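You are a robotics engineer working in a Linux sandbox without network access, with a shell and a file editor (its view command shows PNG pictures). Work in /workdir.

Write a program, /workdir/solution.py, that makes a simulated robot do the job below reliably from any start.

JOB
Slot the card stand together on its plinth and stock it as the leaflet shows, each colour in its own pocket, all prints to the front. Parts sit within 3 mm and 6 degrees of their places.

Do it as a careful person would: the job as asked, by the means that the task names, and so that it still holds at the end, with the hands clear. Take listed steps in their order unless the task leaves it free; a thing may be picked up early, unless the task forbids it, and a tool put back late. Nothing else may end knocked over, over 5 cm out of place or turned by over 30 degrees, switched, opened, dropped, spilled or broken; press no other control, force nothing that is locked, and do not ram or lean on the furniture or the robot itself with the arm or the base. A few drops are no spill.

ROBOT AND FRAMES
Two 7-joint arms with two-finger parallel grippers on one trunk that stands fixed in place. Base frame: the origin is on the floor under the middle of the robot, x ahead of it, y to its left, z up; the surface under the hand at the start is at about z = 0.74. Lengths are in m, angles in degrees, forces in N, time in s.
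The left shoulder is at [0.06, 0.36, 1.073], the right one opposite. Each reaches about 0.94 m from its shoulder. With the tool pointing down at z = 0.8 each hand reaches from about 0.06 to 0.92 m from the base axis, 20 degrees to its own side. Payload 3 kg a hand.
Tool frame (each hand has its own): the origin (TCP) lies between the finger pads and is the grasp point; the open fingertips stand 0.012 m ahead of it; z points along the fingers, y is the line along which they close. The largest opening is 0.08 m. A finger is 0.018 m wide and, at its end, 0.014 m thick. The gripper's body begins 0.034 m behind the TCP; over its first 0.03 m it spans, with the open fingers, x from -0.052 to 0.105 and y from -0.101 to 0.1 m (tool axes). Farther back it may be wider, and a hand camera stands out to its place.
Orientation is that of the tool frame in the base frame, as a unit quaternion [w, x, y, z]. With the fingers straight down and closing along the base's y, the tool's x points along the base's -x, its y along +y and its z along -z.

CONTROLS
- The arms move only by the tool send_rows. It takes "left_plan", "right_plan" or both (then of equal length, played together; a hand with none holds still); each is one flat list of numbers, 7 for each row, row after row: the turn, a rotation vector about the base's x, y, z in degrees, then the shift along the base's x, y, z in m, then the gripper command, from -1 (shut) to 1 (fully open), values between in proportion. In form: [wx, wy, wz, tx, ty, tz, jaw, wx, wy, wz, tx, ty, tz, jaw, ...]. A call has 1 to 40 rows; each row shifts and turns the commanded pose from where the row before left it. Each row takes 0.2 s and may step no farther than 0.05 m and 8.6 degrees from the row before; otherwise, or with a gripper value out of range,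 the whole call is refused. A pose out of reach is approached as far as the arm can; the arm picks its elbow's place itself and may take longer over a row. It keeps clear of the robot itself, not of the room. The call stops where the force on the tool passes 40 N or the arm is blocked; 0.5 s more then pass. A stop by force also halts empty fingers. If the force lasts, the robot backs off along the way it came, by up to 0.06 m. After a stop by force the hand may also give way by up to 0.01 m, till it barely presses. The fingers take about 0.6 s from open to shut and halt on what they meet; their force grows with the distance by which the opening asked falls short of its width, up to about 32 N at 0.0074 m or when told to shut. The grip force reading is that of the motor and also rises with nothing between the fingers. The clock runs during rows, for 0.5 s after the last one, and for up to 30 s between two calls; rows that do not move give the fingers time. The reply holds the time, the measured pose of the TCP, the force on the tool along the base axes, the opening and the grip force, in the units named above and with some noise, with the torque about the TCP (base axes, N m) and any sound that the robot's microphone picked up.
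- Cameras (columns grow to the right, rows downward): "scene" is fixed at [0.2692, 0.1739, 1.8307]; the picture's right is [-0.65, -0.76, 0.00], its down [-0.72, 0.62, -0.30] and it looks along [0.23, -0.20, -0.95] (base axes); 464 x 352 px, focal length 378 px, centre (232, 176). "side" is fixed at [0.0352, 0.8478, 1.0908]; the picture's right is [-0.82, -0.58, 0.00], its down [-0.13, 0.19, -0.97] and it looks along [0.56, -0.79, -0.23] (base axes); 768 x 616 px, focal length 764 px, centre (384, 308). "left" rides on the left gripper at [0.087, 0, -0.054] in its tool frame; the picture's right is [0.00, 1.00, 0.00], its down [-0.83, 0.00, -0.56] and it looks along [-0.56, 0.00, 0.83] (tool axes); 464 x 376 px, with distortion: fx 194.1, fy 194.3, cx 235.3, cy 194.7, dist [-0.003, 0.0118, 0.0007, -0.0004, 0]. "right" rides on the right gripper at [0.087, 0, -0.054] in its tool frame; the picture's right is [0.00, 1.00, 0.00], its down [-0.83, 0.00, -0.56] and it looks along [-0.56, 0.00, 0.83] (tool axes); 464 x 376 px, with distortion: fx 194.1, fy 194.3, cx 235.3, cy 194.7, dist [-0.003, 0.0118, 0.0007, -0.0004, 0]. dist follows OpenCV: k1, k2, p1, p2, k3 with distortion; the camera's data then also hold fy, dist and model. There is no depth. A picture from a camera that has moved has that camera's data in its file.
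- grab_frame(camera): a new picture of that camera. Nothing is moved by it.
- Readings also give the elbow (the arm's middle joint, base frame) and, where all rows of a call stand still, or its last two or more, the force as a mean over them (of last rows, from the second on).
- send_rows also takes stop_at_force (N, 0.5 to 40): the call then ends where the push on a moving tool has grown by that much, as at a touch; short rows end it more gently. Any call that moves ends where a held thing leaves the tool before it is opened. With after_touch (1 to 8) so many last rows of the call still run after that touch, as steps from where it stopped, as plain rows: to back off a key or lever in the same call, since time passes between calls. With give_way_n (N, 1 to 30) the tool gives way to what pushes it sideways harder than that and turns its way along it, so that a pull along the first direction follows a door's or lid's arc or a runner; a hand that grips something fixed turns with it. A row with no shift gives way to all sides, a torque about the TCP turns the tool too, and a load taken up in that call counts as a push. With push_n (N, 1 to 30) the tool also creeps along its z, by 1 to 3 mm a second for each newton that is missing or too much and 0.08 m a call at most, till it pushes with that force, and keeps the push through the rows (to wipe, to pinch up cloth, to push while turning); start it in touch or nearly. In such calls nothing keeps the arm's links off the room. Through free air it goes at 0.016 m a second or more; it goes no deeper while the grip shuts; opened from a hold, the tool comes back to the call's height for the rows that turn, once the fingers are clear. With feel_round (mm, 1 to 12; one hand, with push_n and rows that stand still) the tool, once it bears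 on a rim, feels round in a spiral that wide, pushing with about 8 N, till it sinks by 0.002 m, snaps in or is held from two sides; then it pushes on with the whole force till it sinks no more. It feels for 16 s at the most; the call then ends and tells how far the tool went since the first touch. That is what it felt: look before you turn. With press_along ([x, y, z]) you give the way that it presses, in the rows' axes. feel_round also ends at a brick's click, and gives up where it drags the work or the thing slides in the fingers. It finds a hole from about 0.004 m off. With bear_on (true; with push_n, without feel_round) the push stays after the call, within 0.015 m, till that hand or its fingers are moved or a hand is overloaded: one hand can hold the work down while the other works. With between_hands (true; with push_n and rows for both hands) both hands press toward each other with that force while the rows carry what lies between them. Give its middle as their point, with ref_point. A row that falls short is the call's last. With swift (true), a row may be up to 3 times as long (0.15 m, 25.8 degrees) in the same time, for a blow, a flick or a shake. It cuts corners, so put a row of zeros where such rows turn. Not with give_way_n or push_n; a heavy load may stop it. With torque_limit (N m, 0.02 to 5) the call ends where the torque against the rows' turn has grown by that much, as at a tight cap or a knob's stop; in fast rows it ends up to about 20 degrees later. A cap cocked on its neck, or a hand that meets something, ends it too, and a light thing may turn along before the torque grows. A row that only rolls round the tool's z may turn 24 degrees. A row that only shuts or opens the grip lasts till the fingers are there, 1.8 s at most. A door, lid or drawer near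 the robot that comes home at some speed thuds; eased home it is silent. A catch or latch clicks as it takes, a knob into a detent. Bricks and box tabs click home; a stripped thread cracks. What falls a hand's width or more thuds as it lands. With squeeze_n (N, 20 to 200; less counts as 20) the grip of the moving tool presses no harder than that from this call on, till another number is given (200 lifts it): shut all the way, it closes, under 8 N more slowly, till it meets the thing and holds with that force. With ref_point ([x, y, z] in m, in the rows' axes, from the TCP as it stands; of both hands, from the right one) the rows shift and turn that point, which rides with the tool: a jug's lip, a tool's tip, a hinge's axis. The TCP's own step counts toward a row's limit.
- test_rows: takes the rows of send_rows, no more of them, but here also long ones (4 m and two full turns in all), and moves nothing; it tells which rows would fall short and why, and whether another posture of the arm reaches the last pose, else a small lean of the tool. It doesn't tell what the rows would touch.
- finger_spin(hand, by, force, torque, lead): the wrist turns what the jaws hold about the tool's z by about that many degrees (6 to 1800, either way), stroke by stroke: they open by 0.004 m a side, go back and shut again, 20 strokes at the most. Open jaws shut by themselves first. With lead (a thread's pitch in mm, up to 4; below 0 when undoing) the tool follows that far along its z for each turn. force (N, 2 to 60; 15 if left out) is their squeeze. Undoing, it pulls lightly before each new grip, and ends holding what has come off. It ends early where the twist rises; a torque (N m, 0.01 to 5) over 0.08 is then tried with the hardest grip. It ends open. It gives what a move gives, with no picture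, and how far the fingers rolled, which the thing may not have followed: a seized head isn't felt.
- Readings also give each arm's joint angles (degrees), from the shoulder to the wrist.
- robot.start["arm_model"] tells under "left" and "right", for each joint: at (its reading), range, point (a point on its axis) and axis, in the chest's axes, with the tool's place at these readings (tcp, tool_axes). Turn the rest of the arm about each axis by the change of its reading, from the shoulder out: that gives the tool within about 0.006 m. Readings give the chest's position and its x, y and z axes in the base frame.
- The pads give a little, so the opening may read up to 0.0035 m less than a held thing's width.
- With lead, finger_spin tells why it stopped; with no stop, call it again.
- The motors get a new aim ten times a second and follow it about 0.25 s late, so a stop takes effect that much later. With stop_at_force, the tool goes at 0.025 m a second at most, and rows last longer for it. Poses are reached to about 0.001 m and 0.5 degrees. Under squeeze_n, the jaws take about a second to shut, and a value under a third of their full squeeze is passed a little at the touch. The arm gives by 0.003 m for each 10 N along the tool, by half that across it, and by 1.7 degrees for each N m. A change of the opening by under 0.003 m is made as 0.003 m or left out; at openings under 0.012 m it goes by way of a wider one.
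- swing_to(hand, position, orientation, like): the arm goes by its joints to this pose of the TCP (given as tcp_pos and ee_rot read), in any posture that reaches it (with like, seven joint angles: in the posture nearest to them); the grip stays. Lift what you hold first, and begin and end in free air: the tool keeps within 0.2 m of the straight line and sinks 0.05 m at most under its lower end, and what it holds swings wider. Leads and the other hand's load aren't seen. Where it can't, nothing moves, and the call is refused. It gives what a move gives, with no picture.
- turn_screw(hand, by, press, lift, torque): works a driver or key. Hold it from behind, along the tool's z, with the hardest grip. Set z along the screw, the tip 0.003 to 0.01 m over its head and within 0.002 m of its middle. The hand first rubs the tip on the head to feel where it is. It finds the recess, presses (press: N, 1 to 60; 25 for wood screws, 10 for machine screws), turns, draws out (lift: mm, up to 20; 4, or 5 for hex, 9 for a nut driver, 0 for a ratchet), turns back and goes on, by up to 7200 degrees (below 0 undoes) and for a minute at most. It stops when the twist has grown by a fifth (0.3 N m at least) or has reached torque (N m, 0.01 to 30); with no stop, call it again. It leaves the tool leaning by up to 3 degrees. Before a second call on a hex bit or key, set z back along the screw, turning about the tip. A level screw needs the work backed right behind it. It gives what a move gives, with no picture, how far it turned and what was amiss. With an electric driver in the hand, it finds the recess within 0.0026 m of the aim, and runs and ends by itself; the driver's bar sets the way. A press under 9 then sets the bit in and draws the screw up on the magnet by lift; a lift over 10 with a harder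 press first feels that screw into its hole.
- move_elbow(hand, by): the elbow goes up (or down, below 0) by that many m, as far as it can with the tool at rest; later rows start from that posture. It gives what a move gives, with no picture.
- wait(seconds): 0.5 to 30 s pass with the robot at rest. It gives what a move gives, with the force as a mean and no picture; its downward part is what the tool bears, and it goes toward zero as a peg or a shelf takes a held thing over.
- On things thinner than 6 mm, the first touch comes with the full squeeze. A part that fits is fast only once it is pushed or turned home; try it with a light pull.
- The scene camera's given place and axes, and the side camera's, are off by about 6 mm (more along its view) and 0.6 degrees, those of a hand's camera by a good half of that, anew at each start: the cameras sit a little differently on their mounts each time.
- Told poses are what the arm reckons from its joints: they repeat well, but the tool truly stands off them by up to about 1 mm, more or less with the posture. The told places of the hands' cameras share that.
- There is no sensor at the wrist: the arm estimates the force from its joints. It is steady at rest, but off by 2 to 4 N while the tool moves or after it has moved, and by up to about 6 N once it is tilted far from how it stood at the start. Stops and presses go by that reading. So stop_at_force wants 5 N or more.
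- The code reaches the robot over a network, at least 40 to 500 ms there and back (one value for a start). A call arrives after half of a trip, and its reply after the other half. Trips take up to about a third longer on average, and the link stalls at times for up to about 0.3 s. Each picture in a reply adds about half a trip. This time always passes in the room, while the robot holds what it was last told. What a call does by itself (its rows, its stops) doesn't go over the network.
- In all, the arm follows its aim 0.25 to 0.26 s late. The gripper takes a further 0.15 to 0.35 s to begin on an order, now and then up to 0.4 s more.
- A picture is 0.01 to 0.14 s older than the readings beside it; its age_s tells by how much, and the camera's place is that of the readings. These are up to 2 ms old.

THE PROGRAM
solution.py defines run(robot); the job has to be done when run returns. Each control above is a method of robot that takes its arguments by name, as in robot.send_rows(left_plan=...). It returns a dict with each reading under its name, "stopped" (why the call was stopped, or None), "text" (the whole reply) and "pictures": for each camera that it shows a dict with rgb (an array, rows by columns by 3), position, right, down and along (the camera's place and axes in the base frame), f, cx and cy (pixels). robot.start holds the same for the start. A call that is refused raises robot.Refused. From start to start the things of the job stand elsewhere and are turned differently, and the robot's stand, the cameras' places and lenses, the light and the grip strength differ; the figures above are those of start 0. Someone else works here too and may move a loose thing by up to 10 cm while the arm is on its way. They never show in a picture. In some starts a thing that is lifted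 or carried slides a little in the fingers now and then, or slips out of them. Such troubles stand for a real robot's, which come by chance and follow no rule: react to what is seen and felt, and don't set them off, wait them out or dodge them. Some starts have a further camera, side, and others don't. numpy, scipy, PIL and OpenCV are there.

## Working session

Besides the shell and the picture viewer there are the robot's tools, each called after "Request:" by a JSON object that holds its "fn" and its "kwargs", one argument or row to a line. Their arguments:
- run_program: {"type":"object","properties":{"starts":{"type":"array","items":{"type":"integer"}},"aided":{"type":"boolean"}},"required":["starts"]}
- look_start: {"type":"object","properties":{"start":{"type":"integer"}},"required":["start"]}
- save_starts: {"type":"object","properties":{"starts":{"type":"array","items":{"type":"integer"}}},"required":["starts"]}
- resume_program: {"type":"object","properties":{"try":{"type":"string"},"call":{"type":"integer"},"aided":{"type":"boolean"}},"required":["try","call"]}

Start 0 reads:
time_s: 0.0
left_tcp_pos: [0.5329, 0.1982, 1.0144]
left_ee_rot: [0.0, 0.0, 1.0, 0.0]
left_ft_force: [0.0, 0.0, 0.0]
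left_moment: [0.0, 0.0, 0.0]
left_finger_gap: 0.0801
left_grip_force: 0.1
left_joint angles: [14.2, -4.2, 4.6, 132.4, 0.4, 51.8, 18.6]
left_elbow: [0.1149, 0.3389, 1.3941]
right_tcp_pos: [0.5741, -0.3198, 1.0046]
right_ee_rot: [0.0, 0.0, 1.0, 0.0]
right_ft_force: [0.0, 0.0, 0.0]
right_moment: [0.0, 0.0, 0.0]
right_finger_gap: 0.0801
right_grip_force: 0.0
right_joint angles: [3.5, -0.8, 0.9, 130.0, 0.0, 50.9, 4.5]
right_elbow: [0.138, -0.3539, 1.3899]
chest position: [-0.0, 0.0, 1.0731]
chest axes: [[1.0, 0.0, 0.0], [0.0, 1.0, 0.0], [0.0, 0.0, 1.0]]
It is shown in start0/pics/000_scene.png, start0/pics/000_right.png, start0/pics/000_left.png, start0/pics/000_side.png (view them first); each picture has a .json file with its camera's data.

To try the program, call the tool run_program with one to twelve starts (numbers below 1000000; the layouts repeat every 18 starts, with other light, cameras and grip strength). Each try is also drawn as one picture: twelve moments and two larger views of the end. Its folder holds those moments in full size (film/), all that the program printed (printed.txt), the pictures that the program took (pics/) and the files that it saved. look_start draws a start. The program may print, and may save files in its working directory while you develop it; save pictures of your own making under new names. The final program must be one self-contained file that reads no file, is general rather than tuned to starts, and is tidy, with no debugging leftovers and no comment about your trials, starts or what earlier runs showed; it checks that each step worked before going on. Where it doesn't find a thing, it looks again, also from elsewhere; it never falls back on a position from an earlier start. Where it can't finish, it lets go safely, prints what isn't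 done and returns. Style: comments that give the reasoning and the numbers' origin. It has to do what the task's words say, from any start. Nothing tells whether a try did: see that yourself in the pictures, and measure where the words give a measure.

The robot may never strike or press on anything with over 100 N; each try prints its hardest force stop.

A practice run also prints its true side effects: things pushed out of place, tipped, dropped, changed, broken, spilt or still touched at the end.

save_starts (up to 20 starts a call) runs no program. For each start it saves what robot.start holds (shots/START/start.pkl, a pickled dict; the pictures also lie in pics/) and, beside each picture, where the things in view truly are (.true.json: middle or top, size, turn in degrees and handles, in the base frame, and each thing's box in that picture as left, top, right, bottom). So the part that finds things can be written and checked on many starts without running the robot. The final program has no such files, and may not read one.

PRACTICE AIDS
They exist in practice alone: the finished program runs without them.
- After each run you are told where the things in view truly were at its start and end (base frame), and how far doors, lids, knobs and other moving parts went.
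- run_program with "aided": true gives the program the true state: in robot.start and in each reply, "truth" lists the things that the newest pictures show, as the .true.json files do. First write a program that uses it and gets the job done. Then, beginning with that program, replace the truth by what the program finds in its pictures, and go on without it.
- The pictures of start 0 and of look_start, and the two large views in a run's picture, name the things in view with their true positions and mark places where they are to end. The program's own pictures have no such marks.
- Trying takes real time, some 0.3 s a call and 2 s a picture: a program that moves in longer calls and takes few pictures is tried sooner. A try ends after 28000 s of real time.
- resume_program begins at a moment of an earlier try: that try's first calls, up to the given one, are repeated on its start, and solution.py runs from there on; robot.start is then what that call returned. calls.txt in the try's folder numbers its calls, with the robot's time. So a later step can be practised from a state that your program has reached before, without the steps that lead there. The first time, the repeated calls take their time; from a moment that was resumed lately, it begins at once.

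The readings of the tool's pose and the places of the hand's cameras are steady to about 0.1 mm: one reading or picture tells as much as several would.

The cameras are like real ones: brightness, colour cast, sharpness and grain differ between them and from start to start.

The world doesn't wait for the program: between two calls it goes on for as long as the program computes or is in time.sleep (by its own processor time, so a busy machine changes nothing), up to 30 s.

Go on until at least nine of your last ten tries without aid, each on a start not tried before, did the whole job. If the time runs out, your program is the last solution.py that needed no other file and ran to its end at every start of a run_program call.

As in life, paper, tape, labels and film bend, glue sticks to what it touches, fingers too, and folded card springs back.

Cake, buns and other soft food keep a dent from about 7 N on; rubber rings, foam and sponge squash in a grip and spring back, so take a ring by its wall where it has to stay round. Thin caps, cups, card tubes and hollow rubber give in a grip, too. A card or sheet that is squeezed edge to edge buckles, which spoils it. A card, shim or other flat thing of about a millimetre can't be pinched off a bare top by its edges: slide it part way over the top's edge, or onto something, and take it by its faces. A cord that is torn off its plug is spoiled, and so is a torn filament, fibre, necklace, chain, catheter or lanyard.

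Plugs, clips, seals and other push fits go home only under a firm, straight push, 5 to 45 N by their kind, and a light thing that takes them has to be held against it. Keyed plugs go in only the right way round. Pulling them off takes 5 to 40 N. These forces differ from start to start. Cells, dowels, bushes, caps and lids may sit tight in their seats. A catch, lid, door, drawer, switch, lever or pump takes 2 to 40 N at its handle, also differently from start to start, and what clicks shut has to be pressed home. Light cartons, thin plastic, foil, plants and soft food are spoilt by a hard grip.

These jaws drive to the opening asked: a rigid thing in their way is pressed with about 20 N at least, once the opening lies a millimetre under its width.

```bash
cd /workdir; ls -laR . | head -50; for f in start0/pics/*.json; do echo $f; cat $f; echo; done; nproc; python3 -c "import cv2, scipy, numpy, sys; print(cv2.__version__, scipy.__version__, numpy.__version__, sys.version)"
```

```text
.:
total 16
drwxr-xr-x  4 agent agent 4096 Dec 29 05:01 .
drwxr-xr-x 22 root  root  4096 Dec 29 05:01 ..
drwxr-xr-x  2 agent agent 4096 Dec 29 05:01 pics
drwxr-xr-x  3 agent agent 4096 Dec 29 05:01 start0

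./pics:
total 8
drwxr-xr-x 2 agent agent 4096 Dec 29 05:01 .
drwxr-xr-x 4 agent agent 4096 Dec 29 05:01 ..

./start0:
total 12
drwxr-xr-x 3 agent agent 4096 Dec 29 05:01 .
drwxr-xr-x 4 agent agent 4096 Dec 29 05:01 ..
drwxr-xr-x 2 agent agent 4096 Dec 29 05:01 pics

./start0/pics:
total 1548
drwxr-xr-x 2 agent agent   4096 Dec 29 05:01 .
drwxr-xr-x 3 agent agent   4096 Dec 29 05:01 ..
-rw-r--r-- 1 agent agent    274 Jan  1  1970 000_left.json
-rw-r--r-- 1 agent agent 289780 Jan  1  1970 000_left.png
-rw-r--r-- 1 agent agent    272 Jan  1  1970 000_right.json
-rw-r--r-- 1 agent agent 250675 Jan  1  1970 000_right.png
-rw-r--r-- 1 agent agent    197 Jan  1  1970 000_scene.json
-rw-r--r-- 1 agent agent 267959 Jan  1  1970 000_scene.png
-rw-r--r-- 1 agent agent    197 Jan  1  1970 000_side.json
-rw-r--r-- 1 agent agent 741850 Jan  1  1970 000_side.png
start0/pics/000_left.json
{"position": [0.4466, 0.1985, 1.0685], "right": [-0.0005, 1.0, -0.0002], "down": [0.8278, 0.0005, 0.5611], "along": [0.5611, 0.0001, -0.8278], "f": 194.1, "cx": 235.3, "cy": 194.7, "fy": 194.3, "dist": [-0.003, 0.0118, 0.0007, -0.0004, 0], "model": "radial", "age_s": 0.054}
start0/pics/000_right.json
{"position": [0.4874, -0.3197, 1.058], "right": [-0.0003, 1.0, -0.0003], "down": [0.8277, 0.0004, 0.5612], "along": [0.5613, -0.0, -0.8277], "f": 194.1, "cx": 235.3, "cy": 194.7, "fy": 194.3, "dist": [-0.003, 0.0118, 0.0007, -0.0004, 0], "model": "radial", "age_s": 0.031}
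start0/pics/000_scene.json
{"position": [0.2692, 0.1739, 1.8307], "right": [-0.6538, -0.7566, 0.0], "down": [-0.722, 0.6239, -0.2991], "along": [0.2263, -0.1956, -0.9542], "f": 377.9, "cx": 232.0, "cy": 176.0, "age_s": 0.04}
start0/pics/000_side.json
{"position": [0.0352, 0.8478, 1.0908], "right": [-0.8155, -0.5787, 0.0], "down": [-0.1341, 0.189, -0.9728], "along": [0.563, -0.7933, -0.2317], "f": 763.9, "cx": 384.0, "cy": 308.0, "age_s": 0.051}
2
4.12.0 1.16.1 2.3.5 3.13.15 (main, Aug  5 2026, 12:25:43) [GCC 15.3.0]
```

View /workdir/start0/pics/000_scene.png

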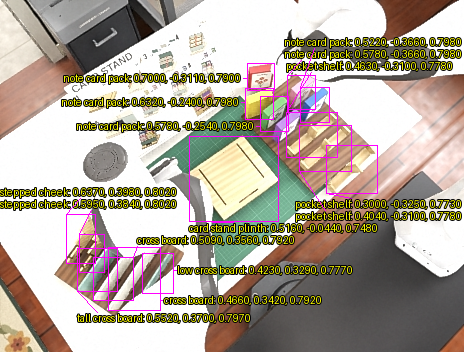

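View /workdir/start0/pics/000_right.png

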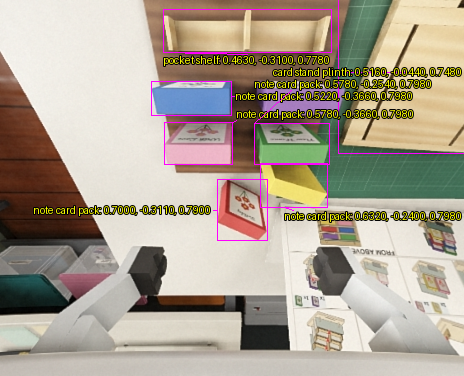

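View /workdir/start0/pics/000_left.png

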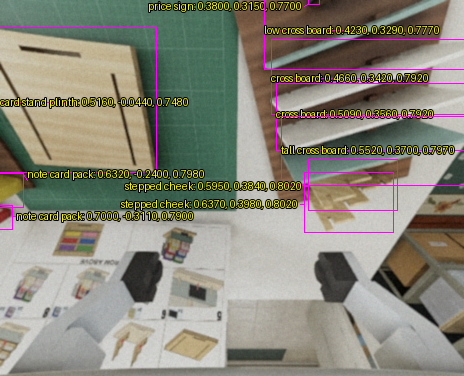

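View /workdir/start0/pics/000_side.png

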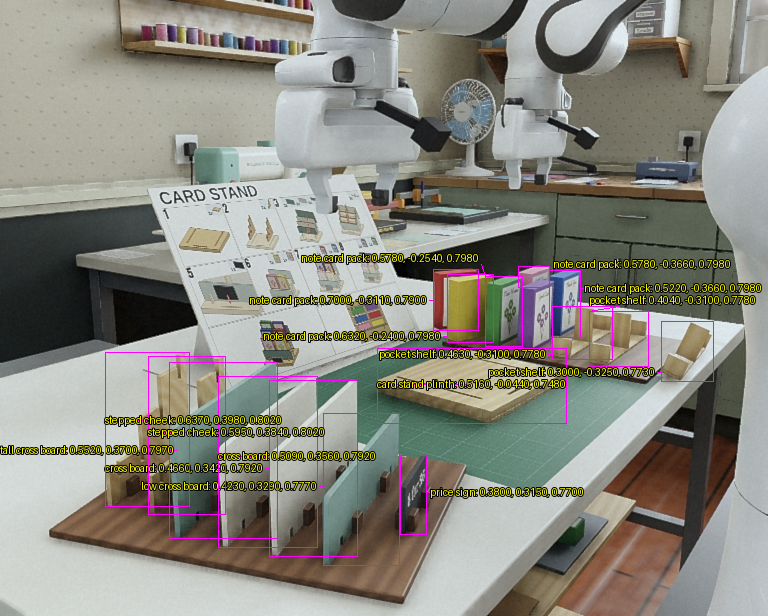

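Request:
{"fn": "save_starts", "kwargs": {
  "starts": [0,1,2,3,4,5,6,7,8,9,10,11,12,13,14,15,16,17]
}}

```text
shots/0: start.pkl, pics/000_scene.true.json, pics/000_right.true.json, pics/000_left.true.json, pics/000_side.true.json
shots/1: start.pkl, pics/000_scene.true.json, pics/000_right.true.json, pics/000_left.true.json, pics/000_side.true.json
shots/2: start.pkl, pics/000_scene.true.json, pics/000_right.true.json, pics/000_left.true.json, pics/000_side.true.json
shots/3: start.pkl, pics/000_scene.true.json, pics/000_right.true.json, pics/000_left.true.json, pics/000_side.true.json
shots/4: start.pkl, pics/000_scene.true.json, pics/000_right.true.json, pics/000_left.true.json, pics/000_side.true.json
shots/5: start.pkl, pics/000_scene.true.json, pics/000_right.true.json, pics/000_left.true.json, pics/000_side.true.json
shots/6: start.pkl, pics/000_scene.true.json, pics/000_right.true.json, pics/000_left.true.json, pics/000_side.true.json
shots/7: start.pkl, pics/000_scene.true.json, pics/000_right.true.json, pics/000_left.true.json, pics/000_side.true.json
shots/8: start.pkl, pics/000_scene.true.json, pics/000_right.true.json, pics/000_left.true.json, pics/000_side.true.json
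shots/9: start.pkl, pics/000_scene.true.json, pics/000_right.true.json, pics/000_left.true.json, pics/000_side.true.json
shots/10: start.pkl, pics/000_scene.true.json, pics/000_right.true.json, pics/000_left.true.json, pics/000_side.true.json
shots/11: start.pkl, pics/000_scene.true.json, pics/000_right.true.json, pics/000_left.true.json, pics/000_side.true.json
shots/12: start.pkl, pics/000_scene.true.json, pics/000_right.true.json, pics/000_left.true.json, pics/000_side.true.json
shots/13: start.pkl, pics/000_scene.true.json, pics/000_right.true.json, pics/000_left.true.json, pics/000_side.true.json
shots/14: start.pkl, pics/000_scene.true.json, pics/000_right.true.json, pics/000_left.true.json, pics/000_side.true.json
shots/15: start.pkl, pics/000_scene.true.json, pics/000_right.true.json, pics/000_left.true.json, pics/000_side.true.json
shots/16: start.pkl, pics/000_scene.true.json, pics/000_right.true.json, pics/000_left.true.json, pics/000_side.true.json
shots/17: start.pkl, pics/000_scene.true.json, pics/000_right.true.json, pics/000_left.true.json, pics/000_side.true.json
```

```bash
cd /workdir; ls -R shots/0; for f in shots/0/pics/*.true.json; do echo $f; cat $f; echo; done; python3 -c "
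import pickle
s=pickle.load(open('shots/0/start.pkl','rb'))
for k,v in s.items():
    if k=='pictures':
        for c,p in v.items(): print(c,{a:(b if a!='rgb' else b.shape) for a,b in p.items()})
    else: print(k,v)
"; free -g; pip list 2>/dev/null; which gcc g++ cc
```

```text
shots/0:
pics
start.pkl

shots/0/pics:
000_left.json
000_left.png
000_left.true.json
000_right.json
000_right.png
000_right.true.json
000_scene.json
000_scene.png
000_scene.true.json
000_side.json
000_side.png
000_side.true.json
shots/0/pics/000_left.true.json
{"time_s": 0.0, "things": [{"name": "card stand plinth", "centre": [0.516, -0.044, 0.748], "size": [0.2, 0.178, 0.016], "yaw": -94.0, "tilt": 0, "foot_top_z": [0.74, 0.756], "box": [-14, 27, 156, 172]}, {"name": "price sign", "centre": [0.38, 0.315, 0.77], "size": [0.07, 0.005, 0.044], "yaw": -72.0, "tilt": 0, "foot_top_z": [0.748, 0.792], "box": [308, -2, 319, 4]}, {"name": "low cross board", "centre": [0.423, 0.329, 0.777], "size": [0.196, 0.005, 0.058], "yaw": -72.0, "tilt": 0, "foot_top_z": [0.748, 0.806], "box": [264, -10, 469, 69]}, {"name": "cross board", "centre": [0.466, 0.342, 0.792], "size": [0.196, 0.005, 0.088], "yaw": -72.0, "tilt": 0, "foot_top_z": [0.748, 0.836], "box": [271, 39, 482, 114]}, {"name": "cross board", "centre": [0.509, 0.356, 0.792], "size": [0.196, 0.005, 0.088], "yaw": -72.0, "tilt": 0, "foot_top_z": [0.748, 0.836], "box": [276, 83, 476, 150]}, {"name": "tall cross board", "centre": [0.552, 0.37, 0.797], "size": [0.196, 0.005, 0.099], "yaw": -72.0, "tilt": 0, "foot_top_z": [0.748, 0.847], "box": [281, 116, 470, 185]}, {"name": "stepped cheek", "centre": [0.595, 0.384, 0.802], "size": [0.136, 0.005, 0.109], "yaw": -72.0, "tilt": 0, "foot_top_z": [0.748, 0.857], "box": [308, 159, 397, 210]}, {"name": "stepped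 cheek", "centre": [0.637, 0.398, 0.802], "size": [0.136, 0.005, 0.109], "yaw": -72.0, "tilt": 0, "foot_top_z": [0.748, 0.857], "box": [304, 172, 393, 232]}, {"name": "pocket shelf", "centre": [0.3, -0.325, 0.773], "size": [0.181, 0.03, 0.06], "yaw": -87.0, "tilt": 19, "foot_top_z": [0.74, 0.806]}, {"name": "pocket shelf", "centre": [0.404, -0.31, 0.778], "size": [0.181, 0.03, 0.06], "yaw": -90.0, "tilt": 0, "foot_top_z": [0.748, 0.808]}, {"name": "pocket shelf", "centre": [0.463, -0.31, 0.778], "size": [0.181, 0.03, 0.06], "yaw": -90.0, "tilt": 0, "foot_top_z": [0.748, 0.808]}, {"name": "note card pack", "centre": [0.578, -0.366, 0.798], "size": [0.076, 0.024, 0.1], "yaw": -90.0, "tilt": 0, "foot_top_z": [0.748, 0.848]}, {"name": "note card pack", "centre": [0.632, -0.24, 0.798], "size": [0.076, 0.024, 0.1], "yaw": 72.0, "tilt": 0, "foot_top_z": [0.748, 0.848], "box": [-7, 173, 23, 207]}, {"name": "note card pack", "centre": [0.522, -0.366, 0.798], "size": [0.076, 0.024, 0.1], "yaw": -90.0, "tilt": 0, "foot_top_z": [0.748, 0.848]}, {"name": "note card pack", "centre": [0.7, -0.311, 0.79], "size": [0.076, 0.024, 0.1], "yaw": -121.0, "tilt": 0, "foot_top_z": [0.74, 0.84], "box": [-8, 205, 12, 229]}, {"name": "note card pack", "centre": [0.578, -0.254, 0.798], "size": [0.076, 0.024, 0.1], "yaw": -90.0, "tilt": 0, "foot_top_z": [0.748, 0.848]}]}
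shots/0/pics/000_right.true.json
{"time_s": 0.0, "things": [{"name": "card stand plinth", "centre": [0.516, -0.044, 0.748], "size": [0.2, 0.178, 0.016], "yaw": -94.0, "tilt": 0, "foot_top_z": [0.74, 0.756], "box": [338, -12, 487, 153]}, {"name": "price sign", "centre": [0.38, 0.315, 0.77], "size": [0.07, 0.005, 0.044], "yaw": -72.0, "tilt": 0, "foot_top_z": [0.748, 0.792]}, {"name": "low cross board", "centre": [0.423, 0.329, 0.777], "size": [0.196, 0.005, 0.058], "yaw": -72.0, "tilt": 0, "foot_top_z": [0.748, 0.806]}, {"name": "cross board", "centre": [0.466, 0.342, 0.792], "size": [0.196, 0.005, 0.088], "yaw": -72.0, "tilt": 0, "foot_top_z": [0.748, 0.836]}, {"name": "cross board", "centre": [0.509, 0.356, 0.792], "size": [0.196, 0.005, 0.088], "yaw": -72.0, "tilt": 0, "foot_top_z": [0.748, 0.836]}, {"name": "tall cross board", "centre": [0.552, 0.37, 0.797], "size": [0.196, 0.005, 0.099], "yaw": -72.0, "tilt": 0, "foot_top_z": [0.748, 0.847]}, {"name": "stepped cheek", "centre": [0.595, 0.384, 0.802], "size": [0.136, 0.005, 0.109], "yaw": -72.0, "tilt": 0, "foot_top_z": [0.748, 0.857]}, {"name": "stepped cheek", "centre": [0.637, 0.398, 0.802], "size": [0.136, 0.005, 0.109], "yaw": -72.0, "tilt": 0, "foot_top_z": [0.748, 0.857]}, {"name": "pocket shelf", "centre": [0.3, -0.325, 0.773], "size": [0.181, 0.03, 0.06], "yaw": -87.0, "tilt": 19, "foot_top_z": [0.74, 0.806]}, {"name": "pocket shelf", "centre": [0.404, -0.31, 0.778], "size": [0.181, 0.03, 0.06], "yaw": -90.0, "tilt": 0, "foot_top_z": [0.748, 0.808]}, {"name": "pocket shelf", "centre": [0.463, -0.31, 0.778], "size": [0.181, 0.03, 0.06], "yaw": -90.0, "tilt": 0, "foot_top_z": [0.748, 0.808], "box": [163, 9, 331, 52]}, {"name": "note card pack", "centre": [0.578, -0.366, 0.798], "size": [0.076, 0.024, 0.1], "yaw":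 -90.0, "tilt": 0, "foot_top_z": [0.748, 0.848], "box": [164, 122, 232, 164]}, {"name": "note card pack", "centre": [0.632, -0.24, 0.798], "size": [0.076, 0.024, 0.1], "yaw": 72.0, "tilt": 0, "foot_top_z": [0.748, 0.848], "box": [260, 163, 327, 207]}, {"name": "note card pack", "centre": [0.522, -0.366, 0.798], "size": [0.076, 0.024, 0.1], "yaw": -90.0, "tilt": 0, "foot_top_z": [0.748, 0.848], "box": [151, 81, 231, 115]}, {"name": "note card pack", "centre": [0.7, -0.311, 0.79], "size": [0.076, 0.024, 0.1], "yaw": -121.0, "tilt": 0, "foot_top_z": [0.74, 0.84], "box": [217, 179, 267, 240]}, {"name": "note card pack", "centre": [0.578, -0.254, 0.798], "size": [0.076, 0.024, 0.1], "yaw": -90.0, "tilt": 0, "foot_top_z": [0.748, 0.848], "box": [254, 123, 329, 164]}]}
shots/0/pics/000_scene.true.json
{"time_s": 0.0, "things": [{"name": "card stand plinth", "centre": [0.516, -0.044, 0.748], "size": [0.2, 0.178, 0.016], "yaw": -94.0, "tilt": 0, "foot_top_z": [0.74, 0.756], "box": [189, 136, 278, 221]}, {"name": "price sign", "centre": [0.38, 0.315, 0.77], "size": [0.07, 0.005, 0.044], "yaw": -72.0, "tilt": 0, "foot_top_z": [0.748, 0.792]}, {"name": "low cross board", "centre": [0.423, 0.329, 0.777], "size": [0.196, 0.005, 0.058], "yaw": -72.0, "tilt": 0, "foot_top_z": [0.748, 0.806], "box": [142, 253, 173, 293]}, {"name": "cross board", "centre": [0.466, 0.342, 0.792], "size": [0.196, 0.005, 0.088], "yaw": -72.0, "tilt": 0, "foot_top_z": [0.748, 0.836], "box": [108, 247, 160, 310]}, {"name": "cross board", "centre": [0.509, 0.356, 0.792], "size": [0.196, 0.005, 0.088], "yaw": -72.0, "tilt": 0, "foot_top_z": [0.748, 0.836], "box": [93, 257, 133, 300]}, {"name": "tall cross board", "centre": [0.552, 0.37, 0.797], "size": [0.196, 0.005, 0.099], "yaw": -72.0, "tilt": 0, "foot_top_z":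 [0.748, 0.847], "box": [77, 248, 117, 291]}, {"name": "stepped cheek", "centre": [0.595, 0.384, 0.802], "size": [0.136, 0.005, 0.109], "yaw": -72.0, "tilt": 0, "foot_top_z": [0.748, 0.857], "box": [79, 234, 104, 272]}, {"name": "stepped cheek", "centre": [0.637, 0.398, 0.802], "size": [0.136, 0.005, 0.109], "yaw": -72.0, "tilt": 0, "foot_top_z": [0.748, 0.857], "box": [66, 214, 95, 263]}, {"name": "pocket shelf", "centre": [0.3, -0.325, 0.773], "size": [0.181, 0.03, 0.06], "yaw": -87.0, "tilt": 19, "foot_top_z": [0.74, 0.806], "box": [326, 145, 377, 193]}, {"name": "pocket shelf", "centre": [0.404, -0.31, 0.778], "size": [0.181, 0.03, 0.06], "yaw": -90.0, "tilt": 0, "foot_top_z": [0.748, 0.808], "box": [299, 125, 351, 171]}, {"name": "pocket shelf", "centre": [0.463, -0.31, 0.778], "size": [0.181, 0.03, 0.06], "yaw": -90.0, "tilt": 0, "foot_top_z": [0.748, 0.808], "box": [286, 112, 337, 157]}, {"name": "note card pack", "centre": [0.578, -0.366, 0.798], "size": [0.076, 0.024, 0.1], "yaw": -90.0, "tilt": 0, "foot_top_z": [0.748, 0.848], "box": [287, 75, 315, 109]}, {"name": "note card pack", "centre": [0.632, -0.24, 0.798], "size": [0.076, 0.024, 0.1], "yaw": 72.0, "tilt": 0, "foot_top_z": [0.748, 0.848], "box": [245, 88, 273, 119]}, {"name": "note card pack", "centre": [0.522, -0.366, 0.798], "size": [0.076, 0.024, 0.1], "yaw": -90.0, "tilt": 0, "foot_top_z": [0.748, 0.848], "box": [300, 87, 329, 122]}, {"name": "note card pack", "centre": [0.7, -0.311, 0.79], "size": [0.076, 0.024, 0.1], "yaw": -121.0, "tilt": 0, "foot_top_z": [0.74, 0.84], "box": [247, 63, 274, 90]}, {"name": "note card pack", "centre": [0.578, -0.254, 0.798], "size": [0.076, 0.024, 0.1], "yaw": -90.0, "tilt": 0, "foot_top_z": [0.748, 0.848], "box": [260, 96, 288, 131]}]}
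shots/0/pics/000_side.true.json
{"time_s": 0.0, "things": [{"name": "card stand plinth", "centre": [0.516, -0.044, 0.748], "size": [0.2, 0.178, 0.016], "yaw": -94.0, "tilt": 0, "foot_top_z": [0.74, 0.756], "box": [377, 348, 566, 423]}, {"name": "price sign", "centre": [0.38, 0.315, 0.77], "size": [0.07, 0.005, 0.044], "yaw": -72.0, "tilt": 0, "foot_top_z": [0.748, 0.792], "box": [400, 455, 426, 534]}, {"name": "low cross board", "centre": [0.423, 0.329, 0.777], "size": [0.196, 0.005, 0.058], "yaw": -72.0, "tilt": 0, "foot_top_z": [0.748, 0.806], "box": [323, 413, 399, 565]}, {"name": "cross board", "centre": [0.466, 0.342, 0.792], "size": [0.196, 0.005, 0.088], "yaw": -72.0, "tilt": 0, "foot_top_z": [0.748, 0.836], "box": [269, 380, 357, 556]}, {"name": "cross board", "centre": [0.509, 0.356, 0.792], "size": [0.196, 0.005, 0.088], "yaw": -72.0, "tilt": 0, "foot_top_z": [0.748, 0.836], "box": [218, 376, 317, 547]}, {"name": "tall cross board", "centre": [0.552, 0.37, 0.797], "size": [0.196, 0.005, 0.099], "yaw": -72.0, "tilt": 0, "foot_top_z": [0.748, 0.847], "box": [169, 362, 277, 538]}, {"name": "stepped cheek", "centre": [0.595, 0.384, 0.802], "size": [0.136, 0.005, 0.109], "yaw": -72.0, "tilt": 0, "foot_top_z": [0.748, 0.857], "box": [148, 356, 225, 514]}, {"name": "stepped cheek", "centre": [0.637, 0.398, 0.802], "size": [0.136, 0.005, 0.109], "yaw": -72.0, "tilt": 0, "foot_top_z": [0.748, 0.857], "box": [105, 352, 189, 506]}, {"name": "pocket shelf", "centre": [0.3, -0.325, 0.773], "size": [0.181, 0.03, 0.06], "yaw": -87.0, "tilt": 19, "foot_top_z": [0.74, 0.806], "box": [661, 321, 713, 381]}, {"name": "pocket shelf", "centre": [0.404, -0.31, 0.778], "size": [0.181, 0.03, 0.06], "yaw": -90.0, "tilt": 0, "foot_top_z": [0.748, 0.808], "box": [589, 311, 648, 366]}, {"name":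 "pocket shelf", "centre": [0.463, -0.31, 0.778], "size": [0.181, 0.03, 0.06], "yaw": -90.0, "tilt": 0, "foot_top_z": [0.748, 0.808], "box": [552, 306, 612, 359]}, {"name": "note card pack", "centre": [0.578, -0.366, 0.798], "size": [0.076, 0.024, 0.1], "yaw": -90.0, "tilt": 0, "foot_top_z": [0.748, 0.848], "box": [518, 266, 549, 287]}, {"name": "note card pack", "centre": [0.632, -0.24, 0.798], "size": [0.076, 0.024, 0.1], "yaw": 72.0, "tilt": 0, "foot_top_z": [0.748, 0.848], "box": [447, 274, 493, 342]}, {"name": "note card pack", "centre": [0.522, -0.366, 0.798], "size": [0.076, 0.024, 0.1], "yaw": -90.0, "tilt": 0, "foot_top_z": [0.748, 0.848], "box": [549, 270, 580, 337]}, {"name": "note card pack", "centre": [0.7, -0.311, 0.79], "size": [0.076, 0.024, 0.1], "yaw": -121.0, "tilt": 0, "foot_top_z": [0.74, 0.84], "box": [433, 269, 478, 330]}, {"name": "note card pack", "centre": [0.578, -0.254, 0.798], "size": [0.076, 0.024, 0.1], "yaw": -90.0, "tilt": 0, "foot_top_z": [0.748, 0.848], "box": [485, 276, 522, 346]}]}
stopped None
text time_s: 0.0
left_tcp_pos: [0.5329, 0.1982, 1.0144]
left_ee_rot: [0.0, 0.0, 1.0, 0.0]
left_ft_force: [0.0, 0.0, 0.0]
left_moment: [0.0, 0.0, 0.0]
left_finger_gap: 0.0801
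left_grip_force: 0.1
left_joint angles: [14.2, -4.2, 4.6, 132.4, 0.4, 51.8, 18.6]
left_elbow: [0.1149, 0.3389, 1.3941]
right_tcp_pos: [0.5741, -0.3198, 1.0046]
right_ee_rot: [0.0, 0.0, 1.0, 0.0]
right_ft_force: [0.0, 0.0, 0.0]
right_moment: [0.0, 0.0, 0.0]
right_finger_gap: 0.0801
right_grip_force: 0.0
right_joint angles: [3.5, -0.8, 0.9, 130.0, 0.0, 50.9, 4.5]
right_elbow: [0.138, -0.3539, 1.3899]
chest position: [-0.0, 0.0, 1.0731]
chest axes: [[1.0, 0.0, 0.0], [0.0, 1.0, 0.0], [0.0, 0.0, 1.0]]
time_s 0.0
left_tcp_pos [0.5329, 0.1982, 1.0144]
left_ee_rot [0.0, 0.0, 1.0, 0.0]
left_ft_force [0.0, 0.0, 0.0]
left_moment [0.0, 0.0, 0.0]
left_finger_gap 0.0801
left_grip_force 0.1
left_joint angles [14.2, -4.2, 4.6, 132.4, 0.4, 51.8, 18.6]
left_elbow [0.1149, 0.3389, 1.3941]
right_tcp_pos [0.5741, -0.3198, 1.0046]
right_ee_rot [0.0, 0.0, 1.0, 0.0]
right_ft_force [0.0, 0.0, 0.0]
right_moment [0.0, 0.0, 0.0]
right_finger_gap 0.0801
right_grip_force 0.0
right_joint angles [3.5, -0.8, 0.9, 130.0, 0.0, 50.9, 4.5]
right_elbow [0.138, -0.3539, 1.3899]
chest position [-0.0, 0.0, 1.0731]
chest axes [[1.0, 0.0, 0.0], [0.0, 1.0, 0.0], [0.0, 0.0, 1.0]]
scene {'position': array([0.2692, 0.1739, 1.8307]), 'right': array([-0.6538, -0.7566,  0.    ]), 'down': array([-0.722 ,  0.6239, -0.2991]), 'along': array([ 0.2263, -0.1956, -0.9542]), 'f': 377.9, 'cx': 232.0, 'cy': 176.0, 'age_s': 0.04, 'rgb': (352, 464, 3)}
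right {'position': array([ 0.4874, -0.3197,  1.058 ]), 'right': array([-3.e-04,  1.e+00, -3.e-04]), 'down': array([8.277e-01, 4.000e-04, 5.612e-01]), 'along': array([ 0.5613, -0.    , -0.8277]), 'f': 194.1, 'cx': 235.3, 'cy': 194.7, 'fy': 194.3, 'dist': array([-0.003 ,  0.0118,  0.0007, -0.0004,  0.    ]), 'model': 'radial', 'age_s': 0.031, 'rgb': (376, 464, 3)}
left {'position': array([0.4466, 0.1985, 1.0685]), 'right': array([-5.e-04,  1.e+00, -2.e-04]), 'down': array([8.278e-01, 5.000e-04, 5.611e-01]), 'along': array([ 5.611e-01,  1.000e-04, -8.278e-01]), 'f': 194.1, 'cx': 235.3, 'cy': 194.7, 'fy': 194.3, 'dist': array([-0.003 ,  0.0118,  0.0007, -0.0004,  0.    ]), 'model': 'radial', 'age_s': 0.054, 'rgb': (376, 464, 3)}
side {'position': array([0.0352, 0.8478, 1.0908]), 'right': array([-0.8155, -0.5787,  0.    ]), 'down': array([-0.1341,  0.189 , -0.9728]), 'along': array([ 0.563 , -0.7933, -0.2317]), 'f': 763.9, 'cx': 384.0, 'cy': 308.0, 'age_s': 0.051, 'rgb': (616, 768, 3)}
arm_model {'left': {'at': [14.21, -4.19, 4.65, 132.38, 0.44, 51.83, 18.58], 'range': [[-164.0, 164.0], [-99.0, 99.0], [-164.0, 164.0], [6.0, 174.0], [-164.0, 164.0], [-33.0, 179.0], [-209.0, 119.0]], 'point': [[0.06, 0.36, 0.0], [0.06, 0.36, 0.0], [0.0376, 0.3657, 0.3152], [0.1155, 0.3391, 0.3212], [0.4497, 0.2261, 0.1486], [0.4497, 0.2261, 0.1486], [0.533, 0.1981, 0.0415]], 'axis': [[0.0, 0.0, -1.0], [0.2455, 0.9694, 0.0], [0.0709, -0.018, -0.9973], [0.323, 0.9464, 0.0059], [-0.745, 0.2504, 0.6183], [0.3185, 0.9479, -0.0001], [0.0005, -0.0001, 1.0]], 'slides': [False, False, False, False, False, False, False], 'tcp': [0.533, 0.1981, -0.0585], 'tool_axes': [[-1.0, -0.0001, 0.0005], [-0.0001, 1.0, 0.0001], [-0.0005, 0.0001, -1.0]]}, 'right': {'at': [3.53, -0.81, 0.92, 129.96, 0.01, 50.88, 4.46],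 'range': [[-164.0, 164.0], [-99.0, 99.0], [-164.0, 164.0], [6.0, 174.0], [-164.0, 164.0], [-33.0, 179.0], [-209.0, 119.0]], 'point': [[0.06, -0.36, 0.0], [0.06, -0.36, 0.0], [0.0556, -0.3603, 0.316], [0.1378, -0.3539, 0.3171], [0.4866, -0.3267, 0.1387], [0.4866, -0.3267, 0.1387], [0.5743, -0.3199, 0.0316]], 'axis': [[0.0, 0.0, 1.0], [-0.0616, 0.9981, 0.0], [-0.0141, -0.0009, 0.9999], [-0.0777, 0.997, -0.0002], [0.7731, 0.0601, -0.6314], [-0.0776, 0.997, -0.0001], [-0.0007, -0.0001, -1.0]], 'slides': [False, False, False, False, False, False, False], 'tcp': [0.5742, -0.3199, -0.0684], 'tool_axes': [[-1.0, 0.0002, 0.0007], [0.0002, 1.0, -0.0001], [-0.0007, -0.0001, -1.0]]}}
               total        used        free      shared  buff/cache   available
Mem:               3           0           3           0           0           3
Swap:              0           0           0which: no gcc in (/usr/local/sbin:/usr/local/bin:/usr/sbin:/usr/bin:/sbin:/bin)
which: no g++ in (/usr/local/sbin:/usr/local/bin:/usr/sbin:/usr/bin:/sbin:/bin)
which: no cc in (/usr/local/sbin:/usr/local/bin:/usr/sbin:/usr/bin:/sbin:/bin)
```

```bash
cd /workdir; mkdir -p v; cat > tools.py <<'E'
import pickle, json, numpy as np, cv2
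from PIL import Image
def load(s): return pickle.load(open(f'/workdir/shots/{s}/start.pkl','rb'))
def truth(s,c='scene'): return json.load(open(f'/workdir/shots/{s}/pics/000_{c}.true.json'))['things']
def crop(src,dst,box=None,k=3):
    im=Image.open(src) if isinstance(src,str) else Image.fromarray(src)
    if box: im=im.crop(box)
    im=im.resize((int(im.width*k),int(im.height*k)),Image.LANCZOS); im.save(dst)
def sheet(ims,dst,cols=3,k=1):
    ims=[np.array(Image.open(i).convert('RGB')) if isinstance(i,str) else i for i in ims]
    ims=[cv2.resize(i,None,fx=k,fy=k,interpolation=cv2.INTER_CUBIC if k>1 else cv2.INTER_AREA) if k!=1 else i for i in ims]
    h=max(i.shape[0] for i in ims); w=max(i.shape[1] for i in ims)
    rows=(len(ims)+cols-1)//cols
    o=np.zeros((rows*h,cols*w,3),np.uint8)
    for n,i in enumerate(ims):
        r,c=divmod(n,cols); o[r*h:r*h+i.shape[0],c*w:c*w+i.shape[1]]=i
    Image.fromarray(o).save(dst)
E
python3 -c "
from tools import *
crop('shots/0/pics/000_side.png','v/a.png',(130,160,450,400),4.5)
crop('shots/0/pics/000_side.png','v/b.png',(40,330,480,616),3.3)
crop('shots/0/pics/000_side.png','v/c.png',(360,240,740,440),4)
crop('shots/0/pics/000_scene.png','v/d.png',None,3)
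"
```

```text
(no output)
```

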